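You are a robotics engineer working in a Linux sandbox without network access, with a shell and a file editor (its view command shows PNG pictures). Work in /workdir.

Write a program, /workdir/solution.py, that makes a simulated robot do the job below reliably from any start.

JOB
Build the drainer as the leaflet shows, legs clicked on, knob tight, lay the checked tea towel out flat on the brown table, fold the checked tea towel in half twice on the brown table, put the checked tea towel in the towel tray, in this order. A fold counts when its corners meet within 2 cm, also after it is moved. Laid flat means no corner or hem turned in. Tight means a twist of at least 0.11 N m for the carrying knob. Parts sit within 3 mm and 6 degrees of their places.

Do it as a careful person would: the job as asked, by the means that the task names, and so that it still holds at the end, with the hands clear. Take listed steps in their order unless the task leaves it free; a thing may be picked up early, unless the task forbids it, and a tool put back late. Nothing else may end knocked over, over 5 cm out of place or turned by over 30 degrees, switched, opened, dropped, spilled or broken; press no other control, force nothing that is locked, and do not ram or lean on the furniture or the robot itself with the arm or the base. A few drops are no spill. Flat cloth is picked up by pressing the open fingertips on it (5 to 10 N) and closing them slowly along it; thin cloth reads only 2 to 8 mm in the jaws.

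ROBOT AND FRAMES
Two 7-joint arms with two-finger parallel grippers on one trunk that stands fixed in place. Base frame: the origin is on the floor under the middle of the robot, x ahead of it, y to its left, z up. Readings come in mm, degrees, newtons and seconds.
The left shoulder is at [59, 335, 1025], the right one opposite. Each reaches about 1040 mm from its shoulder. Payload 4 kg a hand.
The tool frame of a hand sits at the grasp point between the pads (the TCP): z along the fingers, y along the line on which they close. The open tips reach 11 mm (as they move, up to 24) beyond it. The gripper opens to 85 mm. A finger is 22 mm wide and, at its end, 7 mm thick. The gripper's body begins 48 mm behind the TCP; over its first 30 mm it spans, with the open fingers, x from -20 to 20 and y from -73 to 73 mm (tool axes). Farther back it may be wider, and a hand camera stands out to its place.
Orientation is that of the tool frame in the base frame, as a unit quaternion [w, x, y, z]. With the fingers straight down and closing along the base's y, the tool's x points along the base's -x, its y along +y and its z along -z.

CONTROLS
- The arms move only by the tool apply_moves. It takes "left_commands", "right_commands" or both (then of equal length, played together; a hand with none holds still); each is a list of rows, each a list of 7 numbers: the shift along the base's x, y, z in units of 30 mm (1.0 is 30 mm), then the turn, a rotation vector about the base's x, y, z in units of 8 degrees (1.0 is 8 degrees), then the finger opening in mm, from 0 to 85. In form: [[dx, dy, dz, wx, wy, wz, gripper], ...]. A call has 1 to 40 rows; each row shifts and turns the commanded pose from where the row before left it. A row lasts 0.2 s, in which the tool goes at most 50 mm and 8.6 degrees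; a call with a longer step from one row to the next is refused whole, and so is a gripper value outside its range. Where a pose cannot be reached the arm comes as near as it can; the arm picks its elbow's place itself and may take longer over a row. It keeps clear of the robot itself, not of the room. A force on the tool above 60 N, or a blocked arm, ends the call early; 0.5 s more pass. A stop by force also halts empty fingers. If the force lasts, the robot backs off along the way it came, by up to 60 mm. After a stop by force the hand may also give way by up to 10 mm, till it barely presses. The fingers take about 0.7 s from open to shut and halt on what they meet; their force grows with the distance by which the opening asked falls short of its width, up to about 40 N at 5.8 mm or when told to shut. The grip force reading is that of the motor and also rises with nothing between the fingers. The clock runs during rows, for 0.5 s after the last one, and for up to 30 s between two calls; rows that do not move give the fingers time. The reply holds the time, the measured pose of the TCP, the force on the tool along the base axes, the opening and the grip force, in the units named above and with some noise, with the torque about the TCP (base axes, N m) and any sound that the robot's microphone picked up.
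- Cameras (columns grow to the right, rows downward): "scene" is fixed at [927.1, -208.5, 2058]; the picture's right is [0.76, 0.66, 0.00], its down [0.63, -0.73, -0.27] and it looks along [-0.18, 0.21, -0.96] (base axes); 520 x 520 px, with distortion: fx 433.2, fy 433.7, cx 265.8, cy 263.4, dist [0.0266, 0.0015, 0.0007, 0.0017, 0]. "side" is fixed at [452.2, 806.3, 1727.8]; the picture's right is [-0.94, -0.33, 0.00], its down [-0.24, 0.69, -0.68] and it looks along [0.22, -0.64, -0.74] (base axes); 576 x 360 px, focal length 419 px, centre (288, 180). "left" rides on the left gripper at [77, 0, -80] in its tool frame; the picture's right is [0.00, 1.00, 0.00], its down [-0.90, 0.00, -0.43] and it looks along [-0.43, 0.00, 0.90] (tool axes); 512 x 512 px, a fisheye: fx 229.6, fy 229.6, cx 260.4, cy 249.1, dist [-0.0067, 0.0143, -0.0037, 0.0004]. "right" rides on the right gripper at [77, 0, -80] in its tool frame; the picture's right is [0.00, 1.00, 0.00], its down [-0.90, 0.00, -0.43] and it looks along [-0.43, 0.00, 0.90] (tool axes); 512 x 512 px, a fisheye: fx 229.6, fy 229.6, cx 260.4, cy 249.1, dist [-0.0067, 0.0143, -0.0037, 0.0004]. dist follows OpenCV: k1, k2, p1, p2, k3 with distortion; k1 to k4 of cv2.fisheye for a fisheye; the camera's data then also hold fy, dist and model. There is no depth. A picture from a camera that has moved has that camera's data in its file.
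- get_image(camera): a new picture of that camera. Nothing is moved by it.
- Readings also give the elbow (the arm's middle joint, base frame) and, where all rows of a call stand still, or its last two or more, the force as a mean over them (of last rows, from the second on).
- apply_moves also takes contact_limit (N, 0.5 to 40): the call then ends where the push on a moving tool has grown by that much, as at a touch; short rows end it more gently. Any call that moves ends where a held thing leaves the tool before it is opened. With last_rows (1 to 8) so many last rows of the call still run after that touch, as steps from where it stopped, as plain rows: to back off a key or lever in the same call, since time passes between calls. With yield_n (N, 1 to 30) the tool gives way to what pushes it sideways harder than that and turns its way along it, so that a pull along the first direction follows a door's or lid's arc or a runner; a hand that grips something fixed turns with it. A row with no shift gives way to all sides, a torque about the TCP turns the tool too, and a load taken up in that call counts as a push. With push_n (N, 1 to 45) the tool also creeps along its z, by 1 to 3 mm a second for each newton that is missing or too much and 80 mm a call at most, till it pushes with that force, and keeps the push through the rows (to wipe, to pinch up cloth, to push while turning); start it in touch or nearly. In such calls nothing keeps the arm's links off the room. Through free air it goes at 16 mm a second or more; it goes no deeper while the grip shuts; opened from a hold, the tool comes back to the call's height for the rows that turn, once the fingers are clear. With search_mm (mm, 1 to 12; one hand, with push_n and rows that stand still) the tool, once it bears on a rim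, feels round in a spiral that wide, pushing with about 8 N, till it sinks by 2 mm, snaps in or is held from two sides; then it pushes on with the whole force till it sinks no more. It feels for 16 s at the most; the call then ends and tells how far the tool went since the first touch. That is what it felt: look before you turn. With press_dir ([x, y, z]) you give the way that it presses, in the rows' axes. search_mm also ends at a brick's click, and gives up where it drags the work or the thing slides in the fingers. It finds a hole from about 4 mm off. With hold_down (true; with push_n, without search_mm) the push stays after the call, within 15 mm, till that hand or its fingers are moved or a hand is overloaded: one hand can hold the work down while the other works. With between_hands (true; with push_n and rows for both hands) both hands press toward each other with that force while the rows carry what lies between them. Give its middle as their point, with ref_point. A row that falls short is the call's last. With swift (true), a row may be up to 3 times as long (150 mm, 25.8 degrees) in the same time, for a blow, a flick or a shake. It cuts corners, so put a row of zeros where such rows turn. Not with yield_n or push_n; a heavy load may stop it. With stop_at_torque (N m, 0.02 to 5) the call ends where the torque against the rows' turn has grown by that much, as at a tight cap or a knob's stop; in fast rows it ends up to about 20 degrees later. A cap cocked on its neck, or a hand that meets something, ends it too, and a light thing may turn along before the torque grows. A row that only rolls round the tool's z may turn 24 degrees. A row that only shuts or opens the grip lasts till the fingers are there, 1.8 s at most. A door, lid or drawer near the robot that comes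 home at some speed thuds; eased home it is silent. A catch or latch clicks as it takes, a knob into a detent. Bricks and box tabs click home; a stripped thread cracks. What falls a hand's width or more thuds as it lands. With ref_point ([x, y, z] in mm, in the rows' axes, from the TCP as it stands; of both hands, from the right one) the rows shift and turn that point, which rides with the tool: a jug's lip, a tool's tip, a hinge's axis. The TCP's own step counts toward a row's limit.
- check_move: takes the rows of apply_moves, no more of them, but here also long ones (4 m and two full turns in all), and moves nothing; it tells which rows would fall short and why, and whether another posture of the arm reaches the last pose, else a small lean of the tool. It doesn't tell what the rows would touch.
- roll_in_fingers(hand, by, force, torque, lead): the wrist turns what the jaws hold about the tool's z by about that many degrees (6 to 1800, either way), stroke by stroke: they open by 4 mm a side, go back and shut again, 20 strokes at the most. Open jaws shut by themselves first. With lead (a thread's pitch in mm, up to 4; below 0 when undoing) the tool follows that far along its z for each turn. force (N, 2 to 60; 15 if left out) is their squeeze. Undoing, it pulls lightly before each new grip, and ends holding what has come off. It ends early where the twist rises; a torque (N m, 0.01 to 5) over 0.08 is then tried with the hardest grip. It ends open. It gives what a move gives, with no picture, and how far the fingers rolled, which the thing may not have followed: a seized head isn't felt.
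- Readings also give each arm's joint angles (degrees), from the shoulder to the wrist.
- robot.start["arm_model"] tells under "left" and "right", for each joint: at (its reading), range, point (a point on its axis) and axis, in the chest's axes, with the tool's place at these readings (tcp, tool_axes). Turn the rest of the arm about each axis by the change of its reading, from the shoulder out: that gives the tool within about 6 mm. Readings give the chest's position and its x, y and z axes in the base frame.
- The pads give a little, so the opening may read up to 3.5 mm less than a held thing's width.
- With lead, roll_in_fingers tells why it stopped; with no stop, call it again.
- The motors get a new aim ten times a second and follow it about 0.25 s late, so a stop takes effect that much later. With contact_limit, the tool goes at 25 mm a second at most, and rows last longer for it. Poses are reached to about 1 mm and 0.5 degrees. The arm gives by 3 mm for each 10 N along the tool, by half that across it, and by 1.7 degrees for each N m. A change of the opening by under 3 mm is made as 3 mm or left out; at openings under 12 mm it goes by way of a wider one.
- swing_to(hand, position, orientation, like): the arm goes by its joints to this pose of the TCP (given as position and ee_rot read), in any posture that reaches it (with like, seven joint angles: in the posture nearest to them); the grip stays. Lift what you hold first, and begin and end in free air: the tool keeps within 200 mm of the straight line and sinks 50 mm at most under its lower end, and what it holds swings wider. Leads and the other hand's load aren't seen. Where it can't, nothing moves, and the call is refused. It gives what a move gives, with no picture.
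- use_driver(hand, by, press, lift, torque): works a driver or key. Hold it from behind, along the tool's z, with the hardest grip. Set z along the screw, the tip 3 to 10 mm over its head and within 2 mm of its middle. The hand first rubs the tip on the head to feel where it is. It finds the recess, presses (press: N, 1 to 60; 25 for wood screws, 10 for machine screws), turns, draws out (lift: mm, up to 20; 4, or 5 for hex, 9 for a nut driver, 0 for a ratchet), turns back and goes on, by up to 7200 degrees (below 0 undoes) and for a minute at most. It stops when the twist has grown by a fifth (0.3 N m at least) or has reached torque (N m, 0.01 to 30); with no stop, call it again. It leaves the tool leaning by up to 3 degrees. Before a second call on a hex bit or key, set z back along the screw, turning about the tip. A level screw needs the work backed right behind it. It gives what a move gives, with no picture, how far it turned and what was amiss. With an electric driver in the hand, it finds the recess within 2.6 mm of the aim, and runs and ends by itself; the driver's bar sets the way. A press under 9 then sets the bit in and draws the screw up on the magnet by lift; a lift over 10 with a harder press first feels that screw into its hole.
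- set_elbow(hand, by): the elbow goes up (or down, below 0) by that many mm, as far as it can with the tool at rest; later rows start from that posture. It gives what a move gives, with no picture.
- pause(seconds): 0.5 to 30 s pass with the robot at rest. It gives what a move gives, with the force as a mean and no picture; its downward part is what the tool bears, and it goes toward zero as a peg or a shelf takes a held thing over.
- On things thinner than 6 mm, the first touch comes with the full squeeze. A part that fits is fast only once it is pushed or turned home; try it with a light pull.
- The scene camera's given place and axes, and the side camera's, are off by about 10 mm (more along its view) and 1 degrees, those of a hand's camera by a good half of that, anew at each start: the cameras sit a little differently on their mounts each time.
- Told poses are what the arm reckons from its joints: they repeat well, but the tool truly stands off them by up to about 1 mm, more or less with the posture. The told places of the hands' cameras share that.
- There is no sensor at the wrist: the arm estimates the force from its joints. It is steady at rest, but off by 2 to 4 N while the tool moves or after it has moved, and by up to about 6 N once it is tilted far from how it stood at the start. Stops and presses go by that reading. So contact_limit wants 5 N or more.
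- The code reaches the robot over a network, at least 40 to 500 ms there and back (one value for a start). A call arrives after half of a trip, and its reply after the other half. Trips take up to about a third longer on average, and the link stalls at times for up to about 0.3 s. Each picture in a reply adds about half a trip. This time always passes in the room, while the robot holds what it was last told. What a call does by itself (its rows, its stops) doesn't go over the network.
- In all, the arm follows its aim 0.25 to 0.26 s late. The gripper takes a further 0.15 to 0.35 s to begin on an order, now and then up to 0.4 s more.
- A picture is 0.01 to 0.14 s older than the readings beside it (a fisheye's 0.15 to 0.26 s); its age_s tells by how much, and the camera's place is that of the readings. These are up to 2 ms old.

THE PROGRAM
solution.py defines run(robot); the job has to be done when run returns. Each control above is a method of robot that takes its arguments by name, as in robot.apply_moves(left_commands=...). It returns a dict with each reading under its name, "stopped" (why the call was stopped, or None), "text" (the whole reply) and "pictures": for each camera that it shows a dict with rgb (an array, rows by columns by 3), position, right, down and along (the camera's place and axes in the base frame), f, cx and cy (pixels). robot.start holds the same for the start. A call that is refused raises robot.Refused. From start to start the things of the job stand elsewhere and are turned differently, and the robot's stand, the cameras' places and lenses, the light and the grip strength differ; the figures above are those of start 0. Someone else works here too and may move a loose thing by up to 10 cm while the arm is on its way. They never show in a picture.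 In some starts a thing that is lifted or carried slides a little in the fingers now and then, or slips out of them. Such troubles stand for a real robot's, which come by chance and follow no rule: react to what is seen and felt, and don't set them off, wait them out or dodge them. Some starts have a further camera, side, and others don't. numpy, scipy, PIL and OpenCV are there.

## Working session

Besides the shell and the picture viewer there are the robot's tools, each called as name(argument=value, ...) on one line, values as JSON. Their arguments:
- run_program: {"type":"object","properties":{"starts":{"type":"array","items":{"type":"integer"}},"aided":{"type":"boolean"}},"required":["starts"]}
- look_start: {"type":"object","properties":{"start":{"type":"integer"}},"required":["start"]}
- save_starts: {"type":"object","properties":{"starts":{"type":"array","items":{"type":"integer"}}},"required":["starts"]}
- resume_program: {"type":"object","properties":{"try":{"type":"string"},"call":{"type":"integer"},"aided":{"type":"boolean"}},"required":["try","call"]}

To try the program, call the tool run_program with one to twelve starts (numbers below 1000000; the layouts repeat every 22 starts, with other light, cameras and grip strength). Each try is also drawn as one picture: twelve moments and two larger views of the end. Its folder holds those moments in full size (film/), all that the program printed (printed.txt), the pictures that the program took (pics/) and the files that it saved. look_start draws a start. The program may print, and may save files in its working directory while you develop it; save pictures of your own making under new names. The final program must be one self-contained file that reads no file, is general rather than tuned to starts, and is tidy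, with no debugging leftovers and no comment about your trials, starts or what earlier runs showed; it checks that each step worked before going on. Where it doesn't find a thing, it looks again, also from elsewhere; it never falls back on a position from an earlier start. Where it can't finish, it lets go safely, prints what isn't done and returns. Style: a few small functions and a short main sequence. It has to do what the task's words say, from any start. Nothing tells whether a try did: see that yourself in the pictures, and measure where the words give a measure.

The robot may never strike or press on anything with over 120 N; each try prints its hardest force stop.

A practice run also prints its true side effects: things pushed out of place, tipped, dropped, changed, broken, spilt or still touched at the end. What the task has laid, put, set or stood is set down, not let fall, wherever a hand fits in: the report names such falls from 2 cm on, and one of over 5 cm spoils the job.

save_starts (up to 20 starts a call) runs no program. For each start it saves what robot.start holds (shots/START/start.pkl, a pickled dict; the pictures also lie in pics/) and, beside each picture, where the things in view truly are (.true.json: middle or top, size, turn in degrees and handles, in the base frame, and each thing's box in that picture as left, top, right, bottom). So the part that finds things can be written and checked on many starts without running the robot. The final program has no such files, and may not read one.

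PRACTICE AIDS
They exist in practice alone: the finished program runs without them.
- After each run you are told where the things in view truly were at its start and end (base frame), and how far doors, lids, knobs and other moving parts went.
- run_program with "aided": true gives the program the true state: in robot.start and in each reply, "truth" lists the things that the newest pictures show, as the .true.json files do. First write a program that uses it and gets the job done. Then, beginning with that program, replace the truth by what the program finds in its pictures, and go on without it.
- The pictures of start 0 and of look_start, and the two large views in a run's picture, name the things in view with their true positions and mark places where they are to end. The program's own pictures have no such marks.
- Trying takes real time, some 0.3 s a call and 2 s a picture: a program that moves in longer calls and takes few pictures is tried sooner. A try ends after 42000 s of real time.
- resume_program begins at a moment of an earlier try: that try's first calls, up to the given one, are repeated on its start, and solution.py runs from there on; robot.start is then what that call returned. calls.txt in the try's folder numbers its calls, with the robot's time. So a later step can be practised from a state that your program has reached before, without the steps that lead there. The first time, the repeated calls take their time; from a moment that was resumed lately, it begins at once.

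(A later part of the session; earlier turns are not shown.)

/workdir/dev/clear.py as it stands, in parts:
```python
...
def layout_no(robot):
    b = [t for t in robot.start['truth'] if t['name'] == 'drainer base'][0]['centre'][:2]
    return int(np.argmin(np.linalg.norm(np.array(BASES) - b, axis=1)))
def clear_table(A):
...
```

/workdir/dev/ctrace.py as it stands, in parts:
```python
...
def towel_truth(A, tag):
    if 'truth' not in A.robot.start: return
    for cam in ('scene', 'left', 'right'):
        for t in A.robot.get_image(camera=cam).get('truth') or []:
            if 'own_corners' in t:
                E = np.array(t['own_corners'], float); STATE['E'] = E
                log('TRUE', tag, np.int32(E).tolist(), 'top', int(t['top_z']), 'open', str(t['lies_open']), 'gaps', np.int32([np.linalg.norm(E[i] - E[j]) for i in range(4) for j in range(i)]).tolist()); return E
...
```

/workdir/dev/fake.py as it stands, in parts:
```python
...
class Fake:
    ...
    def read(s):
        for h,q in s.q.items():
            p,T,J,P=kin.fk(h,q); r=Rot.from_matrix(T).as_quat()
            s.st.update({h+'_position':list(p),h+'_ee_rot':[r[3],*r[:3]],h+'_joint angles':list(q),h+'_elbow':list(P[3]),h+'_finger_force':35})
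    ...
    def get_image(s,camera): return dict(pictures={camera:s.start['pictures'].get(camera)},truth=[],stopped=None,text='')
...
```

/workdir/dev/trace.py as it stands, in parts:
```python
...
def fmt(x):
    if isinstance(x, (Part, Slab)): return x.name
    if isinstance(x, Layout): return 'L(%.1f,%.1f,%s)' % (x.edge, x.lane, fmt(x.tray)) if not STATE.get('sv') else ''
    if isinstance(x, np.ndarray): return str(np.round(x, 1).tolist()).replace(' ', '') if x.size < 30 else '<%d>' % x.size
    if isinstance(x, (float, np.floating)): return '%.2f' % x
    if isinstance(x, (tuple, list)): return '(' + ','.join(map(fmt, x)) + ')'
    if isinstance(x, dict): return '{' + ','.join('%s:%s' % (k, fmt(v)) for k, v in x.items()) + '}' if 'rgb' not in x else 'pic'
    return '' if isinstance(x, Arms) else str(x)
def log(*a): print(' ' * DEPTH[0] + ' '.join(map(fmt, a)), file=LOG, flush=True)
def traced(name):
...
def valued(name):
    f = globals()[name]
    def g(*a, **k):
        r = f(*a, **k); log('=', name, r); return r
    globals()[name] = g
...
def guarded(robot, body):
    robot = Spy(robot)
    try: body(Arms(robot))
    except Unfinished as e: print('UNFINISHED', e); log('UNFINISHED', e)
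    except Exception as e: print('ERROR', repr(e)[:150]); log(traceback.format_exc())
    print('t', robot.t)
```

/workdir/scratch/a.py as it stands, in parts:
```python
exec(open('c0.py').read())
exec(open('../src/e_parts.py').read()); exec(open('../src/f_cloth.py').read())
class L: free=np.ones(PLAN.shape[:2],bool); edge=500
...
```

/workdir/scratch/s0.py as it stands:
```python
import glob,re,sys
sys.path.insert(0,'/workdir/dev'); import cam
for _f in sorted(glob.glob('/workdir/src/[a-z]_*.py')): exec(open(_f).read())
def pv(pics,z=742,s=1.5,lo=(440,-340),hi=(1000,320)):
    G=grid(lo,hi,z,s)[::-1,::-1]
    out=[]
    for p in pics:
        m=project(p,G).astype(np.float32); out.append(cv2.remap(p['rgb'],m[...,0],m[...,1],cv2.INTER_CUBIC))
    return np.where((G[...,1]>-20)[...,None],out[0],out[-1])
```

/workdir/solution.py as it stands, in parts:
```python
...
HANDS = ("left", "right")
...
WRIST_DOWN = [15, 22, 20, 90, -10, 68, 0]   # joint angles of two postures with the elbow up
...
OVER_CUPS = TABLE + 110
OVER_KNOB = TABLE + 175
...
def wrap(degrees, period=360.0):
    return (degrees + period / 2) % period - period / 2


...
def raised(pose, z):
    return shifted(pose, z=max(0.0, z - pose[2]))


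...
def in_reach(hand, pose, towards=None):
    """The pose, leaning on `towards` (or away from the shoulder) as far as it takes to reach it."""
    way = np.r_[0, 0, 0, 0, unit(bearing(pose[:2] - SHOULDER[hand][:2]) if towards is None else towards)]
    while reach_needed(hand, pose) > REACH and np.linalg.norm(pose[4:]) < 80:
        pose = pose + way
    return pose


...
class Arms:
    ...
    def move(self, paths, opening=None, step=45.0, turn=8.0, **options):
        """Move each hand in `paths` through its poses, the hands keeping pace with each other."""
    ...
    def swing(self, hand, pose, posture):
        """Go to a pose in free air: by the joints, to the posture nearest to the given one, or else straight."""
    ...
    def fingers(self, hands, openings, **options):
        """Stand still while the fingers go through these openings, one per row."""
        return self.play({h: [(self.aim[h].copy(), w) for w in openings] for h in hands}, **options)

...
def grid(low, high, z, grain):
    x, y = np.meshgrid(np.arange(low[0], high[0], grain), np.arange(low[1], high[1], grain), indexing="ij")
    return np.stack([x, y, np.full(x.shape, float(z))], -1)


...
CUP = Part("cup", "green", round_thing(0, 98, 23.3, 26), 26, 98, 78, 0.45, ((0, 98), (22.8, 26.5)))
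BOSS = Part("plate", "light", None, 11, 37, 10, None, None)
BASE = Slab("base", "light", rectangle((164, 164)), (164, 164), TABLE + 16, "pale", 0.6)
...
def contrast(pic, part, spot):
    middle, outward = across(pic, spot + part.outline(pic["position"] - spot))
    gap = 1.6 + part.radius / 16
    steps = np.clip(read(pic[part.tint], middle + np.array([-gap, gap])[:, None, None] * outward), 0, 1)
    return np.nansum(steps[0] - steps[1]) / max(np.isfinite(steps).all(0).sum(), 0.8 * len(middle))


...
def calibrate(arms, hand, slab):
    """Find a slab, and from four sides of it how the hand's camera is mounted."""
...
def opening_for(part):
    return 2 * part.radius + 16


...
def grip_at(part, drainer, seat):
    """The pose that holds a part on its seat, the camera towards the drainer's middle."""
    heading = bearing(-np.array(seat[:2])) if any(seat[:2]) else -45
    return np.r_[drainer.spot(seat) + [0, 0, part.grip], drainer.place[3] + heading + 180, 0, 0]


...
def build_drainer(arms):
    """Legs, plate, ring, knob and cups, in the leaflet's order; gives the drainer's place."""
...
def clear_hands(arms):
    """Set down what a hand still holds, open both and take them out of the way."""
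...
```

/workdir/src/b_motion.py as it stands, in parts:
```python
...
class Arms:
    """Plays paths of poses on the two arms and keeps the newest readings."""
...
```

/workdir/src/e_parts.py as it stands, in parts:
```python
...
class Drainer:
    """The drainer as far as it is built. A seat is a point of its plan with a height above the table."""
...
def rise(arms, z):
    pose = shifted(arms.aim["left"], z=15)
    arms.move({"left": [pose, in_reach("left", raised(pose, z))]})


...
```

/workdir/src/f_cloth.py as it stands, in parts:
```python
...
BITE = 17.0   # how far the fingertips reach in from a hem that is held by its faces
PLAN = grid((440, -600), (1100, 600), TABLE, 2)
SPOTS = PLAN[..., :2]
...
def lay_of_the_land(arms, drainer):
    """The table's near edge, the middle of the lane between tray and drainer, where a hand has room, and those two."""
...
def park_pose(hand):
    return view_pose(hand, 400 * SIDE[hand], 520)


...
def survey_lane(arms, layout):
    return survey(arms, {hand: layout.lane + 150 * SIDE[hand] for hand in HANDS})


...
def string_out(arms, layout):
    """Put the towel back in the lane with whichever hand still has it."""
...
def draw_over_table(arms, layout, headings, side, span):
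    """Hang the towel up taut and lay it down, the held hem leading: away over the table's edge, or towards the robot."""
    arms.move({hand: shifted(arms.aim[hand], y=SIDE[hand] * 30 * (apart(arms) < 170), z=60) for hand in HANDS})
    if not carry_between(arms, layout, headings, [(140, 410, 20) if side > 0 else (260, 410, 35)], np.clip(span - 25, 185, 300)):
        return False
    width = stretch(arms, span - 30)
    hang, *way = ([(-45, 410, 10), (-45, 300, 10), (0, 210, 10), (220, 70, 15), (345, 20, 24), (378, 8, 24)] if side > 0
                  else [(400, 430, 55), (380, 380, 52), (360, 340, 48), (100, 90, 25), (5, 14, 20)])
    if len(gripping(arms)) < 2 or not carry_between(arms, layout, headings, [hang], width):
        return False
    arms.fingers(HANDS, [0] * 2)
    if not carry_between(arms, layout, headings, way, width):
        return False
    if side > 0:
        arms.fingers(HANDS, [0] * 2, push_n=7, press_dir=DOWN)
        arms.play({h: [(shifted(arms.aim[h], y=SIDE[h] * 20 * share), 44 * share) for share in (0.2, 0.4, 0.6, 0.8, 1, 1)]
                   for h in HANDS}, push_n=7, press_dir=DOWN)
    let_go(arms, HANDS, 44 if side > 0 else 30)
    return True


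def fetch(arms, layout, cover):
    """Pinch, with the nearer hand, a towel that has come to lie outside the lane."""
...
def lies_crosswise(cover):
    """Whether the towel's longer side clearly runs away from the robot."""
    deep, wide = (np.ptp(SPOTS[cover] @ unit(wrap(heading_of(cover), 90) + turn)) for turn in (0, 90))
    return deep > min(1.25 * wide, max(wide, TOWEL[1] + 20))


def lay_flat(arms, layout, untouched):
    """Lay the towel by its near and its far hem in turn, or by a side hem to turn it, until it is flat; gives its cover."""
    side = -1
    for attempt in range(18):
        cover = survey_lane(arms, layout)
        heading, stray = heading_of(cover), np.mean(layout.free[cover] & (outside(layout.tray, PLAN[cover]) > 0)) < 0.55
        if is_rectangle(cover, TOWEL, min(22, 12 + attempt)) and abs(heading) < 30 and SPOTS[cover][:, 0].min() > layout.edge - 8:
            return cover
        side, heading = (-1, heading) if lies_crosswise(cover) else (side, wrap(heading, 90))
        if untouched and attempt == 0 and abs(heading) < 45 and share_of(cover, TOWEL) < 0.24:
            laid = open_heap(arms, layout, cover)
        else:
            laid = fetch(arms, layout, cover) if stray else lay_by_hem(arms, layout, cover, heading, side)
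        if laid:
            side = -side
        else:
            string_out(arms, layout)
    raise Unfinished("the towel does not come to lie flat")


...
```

View /workdir/v/m.png

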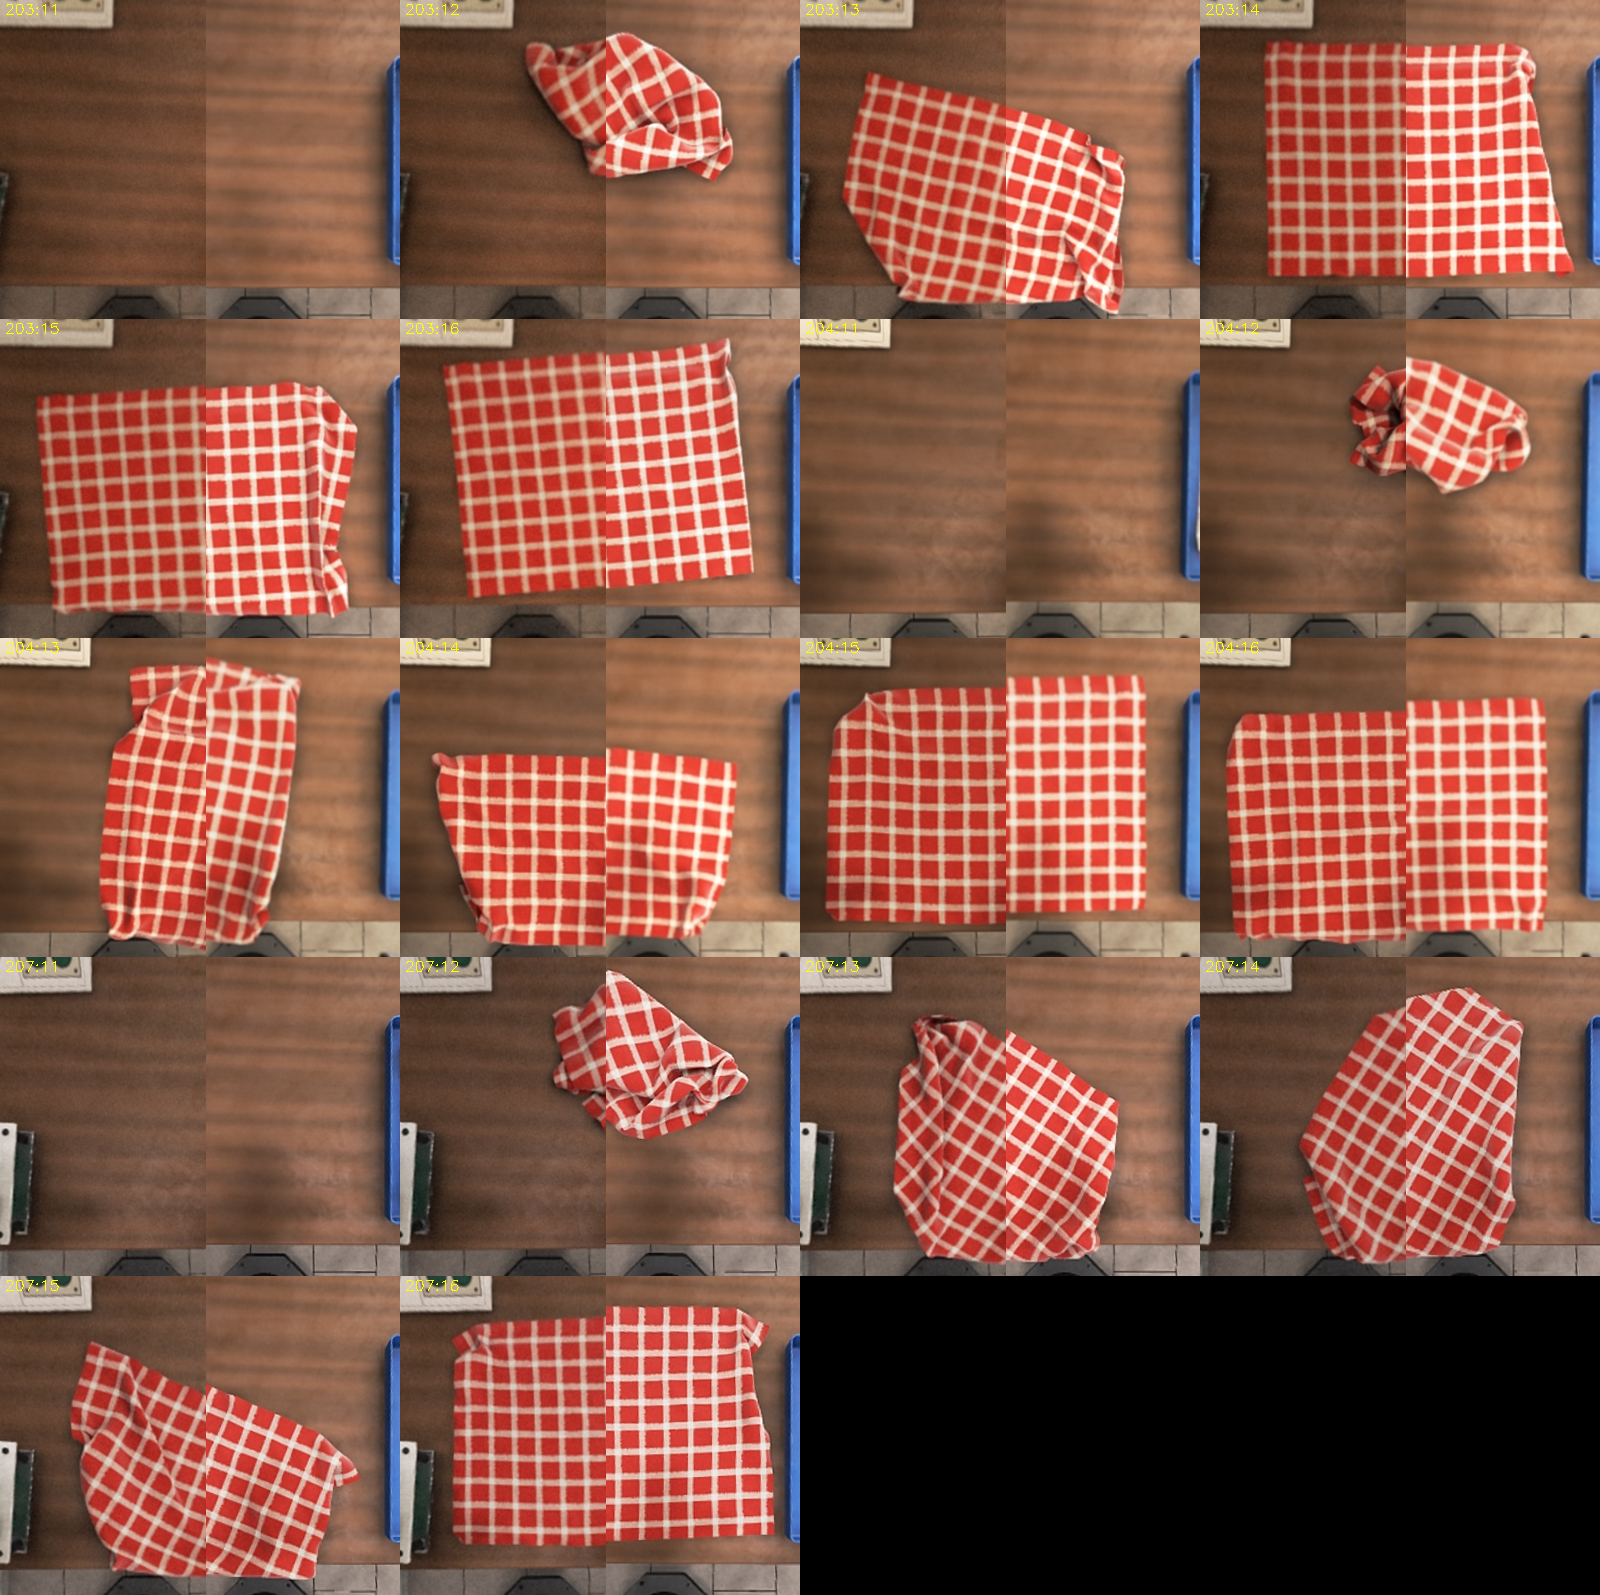

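```bash
cd /workdir; python3 - <<'E'
p='src/f_cloth.py'; s=open(p).read()
s=s.replace('''    hang, *way = ([(-45, 410, 10), (-45, 300, 10), (0, 210, 10), (220, 70, 15), (345, 20, 24), (378, 8, 24)] if side > 0
                  else [(400, 430, 55), (380, 380, 52), (360, 340, 48), (100, 90, 25), (5, 14, 20)])
''','''    hang, *way = LAY_AWAY if side > 0 else LAY_NEAR if width < 400 else DRAG_NEAR
''')
s=s.replace('''PLAN = grid((440''','''LAY_AWAY = [(-45, 410, 10), (-45, 300, 10), (0, 210, 10), (220, 70, 15), (345, 20, 24), (378, 8, 24)]   # for carry_between
LAY_NEAR = [(400, 430, 55), (380, 380, 52), (360, 340, 48), (100, 90, 25), (5, 14, 20)]
DRAG_NEAR = [(400, 430, 55), (380, 380, 52), (300, 340, 42), (100, 130, 25), (5, 35, 15), (-85, 10, 0)]
PLAN = grid((440''')
s=s.replace('''        side, heading = (-1, heading) if lies_crosswise(cover) else (side, wrap(heading, 90))
''','''        if lies_crosswise(cover):
            side = -1
        elif attempt % 7 == 6:
            side, heading = -1, wrap(heading, 90) + 90 * (-1) ** attempt
        else:
            heading = wrap(heading, 90)
''')
open(p,'w').write(s)
E
cat > dev/dtrace.py <<'E'
for n in 'locate calibrate find_part find_stray recover set_aside pick_up put_on carry_over sink_in height_at click_leg_on try_plate recover_plate put_plate_on screw_knob_on'.split(): traced(n)
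for n in 'fit_mount lying fallen best_grasp lower free_spot tilted_plate'.split(): valued(n)
_fit = fit
def fit(pic, thing, place, free, reaches):
    r = _fit(pic, thing, place, free, reaches)
    if reaches != (3, 2): log('= fit', thing, np.array(place, float), r, contrast(pic, thing, r[0][:3]) if isinstance(thing, Part) else '')
    return r
_standing = standing
def standing(pic, z):
    r = _standing(pic, z); log('= standing', z, [(k, p[:2]) for k, p in r]); return r
def all_truth(A, tag):
    if 'truth' in A.robot.start:
        for t in A.robot.get_image(camera='scene')['truth']: log('ALL', tag, t['name'], np.array(t.get('centre', t.get('top', [0]))), t.get('tilt', ''), t.get('yaw', ''))
_recover, _recover_plate = recover, recover_plate
def recover(arms, part, drainer):
    all_truth(arms, 'lost'); _recover(arms, part, drainer); all_truth(arms, 'recovered')
def recover_plate(arms, drainer, home):
    all_truth(arms, 'lost'); _recover_plate(arms, drainer, home); all_truth(arms, 'recovered')
E
sed -i 's/Layout): return/(Layout,)): return/' dev/trace.py
sed -i "s/return '' if isinstance(x, Arms) else str(x)/return '' if isinstance(x, (Arms, Drainer)) else str(x)/" dev/trace.py
cat > dev/exp11.py <<'E'
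DROPS = {3: dict(plate=[0.5, 1.0], ring=[0.3], knob=[0.4], cup=[None, 0.5]),
         4: dict(leg=[0.4, None, 0.9], plate=[0.0], cup=[0.3, None, None, 0.9]),
         7: dict(leg=[None, 1.0], plate=[0.7], knob=[0.95], cup=[None, 1.0]),
         8: dict(leg=[0.0], plate=[0.3], ring=[1.0], knob=[0.0], cup=[0.0, None, None, None, 0.75]),
         10: dict(leg=[None, None, None, 0.75], plate=[0.85], ring=[0.75], knob=[1.0], cup=[None, None, 0.6])}
def force_drops(plan):
    f, g0, tp = carry_over, grasp, try_plate
    def drop(arms, part, goal, share):
        log('FORCED DROP', part, share); a = arms.aim['left']; p = a + share * (goal - a)
        if share: arms.move({'left': in_reach('left', np.r_[max(p[0], 630) if share < 0.8 else p[0], p[1], goal[2] if part is not BOSS else p[2], p[3:]])})
        arms.carried = None; arms.fingers(['left'], [opening_for(part)]); raise Lost
    def c(arms, part, drainer, seat):
        share = plan[part.name].pop(0) if plan.get(part.name) else None
        if share is not None: drop(arms, part, raised(grip_at(part, drainer, seat), part.grip + (OVER_KNOB if part is CUP else OVER_CUPS + 15)), share)
        return f(arms, part, drainer, seat)
    def t(arms, plate, seat):
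        STATE['seat'] = seat
        try: return tp(arms, plate, seat)
        finally: STATE['seat'] = None
    def g(arms, part, *a):
        r = g0(arms, part, *a)
        if r and part is BOSS and STATE.get('seat') is not None and plan.get('plate'):
            drop(arms, part, np.r_[STATE['seat'][:2], 867, arms.aim['left'][3:]], plan['plate'].pop(0))
        return r
    globals().update(carry_over=c, grasp=g, try_plate=t)
_run = run
def run(robot):
    k = layout_no(robot)
    def full(arms):
        STATE['cap'] = 1900; _run(arms.robot); log('DONE'); towel_truth(arms, 'done'); all_truth(arms, 'done')
    def drops(arms):
        STATE['cap'] = 1900; force_drops(DROPS[k])
        for hand in HANDS: arms.swing(hand, park_pose(hand), WRIST_DOWN)
        try: build_drainer(arms); print('built')
        finally: STATE['cap'] = 1e9; all_truth(arms, 'done')
        clear_hands(arms)
    def cloth(arms):
        STATE['cap'] = 800
        base = [t for t in robot.start['truth'] if t['name'] == 'drainer base'][0]['centre']
        clear_table(arms)
        layout = lay_of_the_land(arms, calibrate(arms, 'left', BASE))
        for _ in range(5):
            fetch(arms, layout, survey_lane(arms, layout)); string_out(arms, layout)
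            lay_flat(arms, layout, False); print('flat', arms.robot.t); log('FLAT AGAIN')
    guarded(robot, drops if k in DROPS else cloth if k in (5, 6, 9) else full)
E
sh mk.sh dev/trace.py dev/dtrace.py dev/ctrace.py dev/clear.py dev/exp11.py; python3 -c "
import solution" && cat dev/fake.py; python3 -m pyflakes solution.py 2>/dev/null | head
```

```text
1656 solution.py
"""kinematic stand-in robot (pseudo-inverse IK like the real one) to catch errors before a real run"""
import pickle, json, numpy as np, copy, kin
from scipy.spatial.transform import Rotation as Rot
def segdist(a,b,c,d):
    s=np.linspace(0,1,12)[:,None]; return np.linalg.norm((a+(b-a)*s)[:,None]-(c+(d-c)*s)[None],axis=2).min()
class Fake:
    class Refused(Exception): pass
    def __init__(s,n,q=None,verbose=False):
        s.start=pickle.load(open(f'/workdir/shots/{n}/start.pkl','rb')); s.start['truth']=json.load(open(f'/workdir/shots/{n}/pics/000_scene.true.json'))['things']
        s.st={k:v for k,v in s.start.items() if k!='pictures'}; s.st['pictures']={}; s.verbose=verbose
        s.q={h:np.array(q[h] if q else s.start[h+'_joint angles'],float) for h in ('left','right')}; s.read(); s.start.update({k:v for k,v in s.st.items() if k!='pictures'}); s.n=0
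    def read(s):
        for h,q in s.q.items():
            p,T,J,P=kin.fk(h,q); r=Rot.from_matrix(T).as_quat()
            s.st.update({h+'_position':list(p),h+'_ee_rot':[r[3],*r[:3]],h+'_joint angles':list(q),h+'_elbow':list(P[3]),h+'_finger_force':35})
    def apply_moves(s,**k):
        st=s.st=copy.deepcopy(s.st); m=3 if k.get('swift') else 1; s.n+=1
        hs=[h for h in s.q if k.get(h+'_commands')]; n=len(k[hs[0]+'_commands']); assert n<=40
        goal={h:kin.fk(h,s.q[h])[:2] for h in hs}; note={}
        def worst(key,v): note[key]=max(note.get(key,-1e9),round(float(v)))
        for i in range(n):
            for h in hs:
                r=np.array(k[h+'_commands'][i]); w=r[3:6]*8; p,T=goal[h]
                pure=np.linalg.norm(r[:3])<1e-6 and np.linalg.norm(np.cross(w,T[:,2]))<0.3
                assert np.linalg.norm(r[:3])*30<=50*m and np.linalg.norm(w)<=max(8.6*m,24*pure) and 0<=r[6]<=85,(h,r)
                q0=s.q[h]
                for _ in range(2):
                    p=p+r[:3]*15; T=Rot.from_rotvec(w/2,degrees=True).as_matrix()@T; s.q[h]=kin.step(h,s.q[h],p,T,n=2)
                goal[h]=p,T; tcp,R,J,P=kin.fk(h,s.q[h]); e=np.linalg.norm(tcp-p); d=np.linalg.norm(P[5]-P[1]); q=s.q[h]
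                if e>2: worst(h+' MISS',e)
                if d>722: worst(h+' far',d)
                for j in np.flatnonzero((q<kin.LO+6)|(q>kin.HI-6)): worst(h+' lim%d'%(j+1),abs(q[j]))
                if np.abs(q-q0).max()>25: worst(h+' fast',np.abs(q-q0).max())
                if h=='left' and P[3][1]>600: worst('left ELBOW y',P[3][1])
                for t in np.linspace(0,1,6):
                    x=P[3]+(P[5]-P[3])*t
                    if x[0]>450 and x[2]<830 or h=='left' and x[0]>470 and x[1]>190 and x[2]<960: worst(h+' LOW',-x[2])
                st[h+'_width']=max(r[6],2)
            L,R=(kin.fk(h,s.q[h]) for h in s.q); d=min(segdist(a,b,c,e) for a,b in ((L[3][3],L[3][5]),(L[3][5],L[3][6])) for c,e in ((R[3][3],R[3][5]),(R[3][5],R[3][6])))
            if d<170: worst('ARMS',-d)
        s.read(); st['time']+=n*.2+.8; st['text']=''; st['stopped']=None
        if note or s.verbose: print('#%d'%s.n,*(f"{h[0]} {np.int32(st[h+'_position']).tolist()} q{np.int32(s.q[h]).tolist()} e{np.int32(st[h+'_elbow']).tolist()}".replace(', ',',') for h in hs),note or '')
        return st
    def pause(s,**k): s.st['time']+=1; return s.st
    def get_image(s,camera): return dict(pictures={camera:s.start['pictures'].get(camera)},truth=[],stopped=None,text='')
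    def set_elbow(s,hand,by):
        q=s.q[hand]; p,T,J,P=kin.fk(hand,q); z1=P[3][2]+by
        for _ in range(200):
            P=kin.fk(hand,q); v=np.linalg.svd(P[2])[2][-1]; z=P[3][3][2]
            best=min((kin.step(hand,q+sg*v*2,p,T,n=2) for sg in (1,-1)),key=lambda x:abs(kin.fk(hand,x)[3][3][2]-z1))
            if abs(kin.fk(hand,best)[3][3][2]-z1)>=abs(z-z1)-.02: break
            q=best
        s.q[hand]=q; s.st=copy.deepcopy(s.st); s.read(); s.st['text']=''; s.st['stopped']=None
        if s.verbose: print('elbow',hand,np.int32(q),np.int32(s.st[hand+'_elbow']))
        return s.st
    def swing_to(s,hand,position,orientation,like):
        T=Rot.from_quat(np.roll(orientation,-1)).as_matrix(); p=np.array(position); q=np.array(like,float)
        for i in range(80):
            F=kin.fk(hand,q); e=np.r_[(p-F[0])/1000,Rot.from_matrix(T@F[1].T).as_rotvec()]; J=F[2]; Ji=J.T@np.linalg.inv(J@J.T+1e-4*np.eye(6))
            d=np.degrees(Ji@e)+(i<70)*.3*(np.eye(7)-np.linalg.pinv(J)@J)@(like-q); q=np.clip(q+d/max(1,np.abs(d).max()/15),kin.LO,kin.HI)
        path=np.array([kin.fk(hand,s.q[hand]+(q-s.q[hand])*t)[0] for t in np.linspace(0,1,21)]); dev=np.linalg.norm(np.cross(path-path[0],(p-path[0])/np.linalg.norm(p-path[0])),axis=1).max()
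        s.q[hand]=q; s.st=copy.deepcopy(s.st); s.read(); s.st['text']=''; s.st['stopped']=None; s.st['time']+=3
        if s.verbose or dev>190: print('swing',hand,np.int32(q),np.int32(s.st[hand+'_elbow']),'off line',int(dev),'sink',int(min(path[0,2],p[2])-path[:,2].min()))
        return s.st
```

```bash
cd /workdir; cat > scratch/t10.py <<'E'
import sys; sys.path.insert(0,'/workdir/dev')
exec(open('/workdir/scratch/s0.py').read())
from fake import Fake
for by in (340,420):
  for plate in ([715,by,790,5,-28,2],[615,by,828,3,1,0],[640,by+10,795,10,25,5],[640,by-30,800,0,-10,25],[640,by+30,800,0,-10,-25],[760,by,752,0,-6,0],[690,by,800,0,-42,0]):
    R=Fake(201); A=Arms(R)
    for h in HANDS: A.swing(h,park_pose(h),WRIST_DOWN)
    A.picture=lambda h:None
    tilted_plate=lambda *a:np.array(plate,float)
    got=[]
    def grasp(arms,part):
        got.append(arms.aim['left'].copy()); rise(arms,arms.aim['left'][2]+110); return True
    D=Drainer(np.array([612.,by,756,4,0,0])); recover_plate(A,D,np.array([815.,by-20,746,-6,0,0]))
    print(plate,[np.int32(g).tolist() for g in got],np.int32(A.aim['left']).tolist())
E
python3 scratch/t10.py 2>&1 | cut -c1-200
```

```text
Traceback (most recent call last):
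  File "/workdir/scratch/t10.py", line 6, in <module>
    R=Fake(201); A=Arms(R)
  File "/workdir/dev/fake.py", line 9, in __init__
    s.start=pickle.load(open(f'/workdir/shots/{n}/start.pkl','rb')); s.start['truth']=json.load(open(f'/workdir/shots/{n}/pics/000_scene.true.json'))['things']
                        ~~~~^^^^^^^^^^^^^^^^^^^^^^^^^^^^^^^^^^^^^^
FileNotFoundError: [Errno 2] No such file or directory: '/workdir/shots/201/start.pkl'
```

```bash
cd /workdir; sed -i 's/Fake(201)/Fake(3)/' scratch/t10.py; python3 scratch/t10.py 2>&1 | cut -c1-200
```

```text
[715, 340, 790, 5, -28, 2] [[719, 339, 793, 179, 2, 1]] [816, 319, 915, 169, 29, -5]
[615, 340, 828, 3, 1, 0] [[615, 340, 829, 180, 12, 0]] [815, 319, 915, 171, 13, -1]
[640, 350, 795, 10, 25, 5] [[638, 350, 798, 274, 23, 25]] [816, 319, 915, 164, 19, -5]
[640, 310, 800, 0, -10, 25] [[641, 308, 801, 177, 2, 24]] [815, 320, 915, 174, 13, -1]
[640, 370, 800, 0, -10, -25] [[641, 374, 803, 240, 4, 1]] [815, 321, 915, 234, 17, 24]
[760, 340, 752, 0, -6, 0] [[760, 340, 753, 179, 5, 0]] [815, 319, 915, 174, 13, -1]
[690, 340, 800, 0, -42, 0] [] [684, 329, 964, 179, 0, 0]
[715, 420, 790, 5, -28, 2] [[719, 420, 793, 205, -1, 16]] [816, 400, 915, 199, 28, 9]
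[615, 420, 828, 3, 1, 0] [[615, 420, 829, 210, 11, 6]] [815, 400, 915, 201, 14, 4]
[640, 430, 795, 10, 25, 5] [[638, 430, 796, 317, 16, 13]] [815, 400, 914, 209, 14, 6]
[640, 390, 800, 0, -10, 25] [[641, 388, 801, 177, 2, 24]] [815, 399, 915, 174, 14, 0]
[640, 450, 800, 0, -10, -25] [[641, 454, 803, 240, 4, 1]] [815, 401, 915, 234, 17, 24]
[760, 420, 752, 0, -6, 0] [[760, 419, 753, 179, 5, 0]] [815, 399, 915, 174, 14, 0]
[690, 420, 800, 0, -42, 0] [] [684, 409, 964, 179, 0, 0]
```

```bash
cd /workdir; rm -rf src_026; cp -r src src_026
```

```text
(no output)
```

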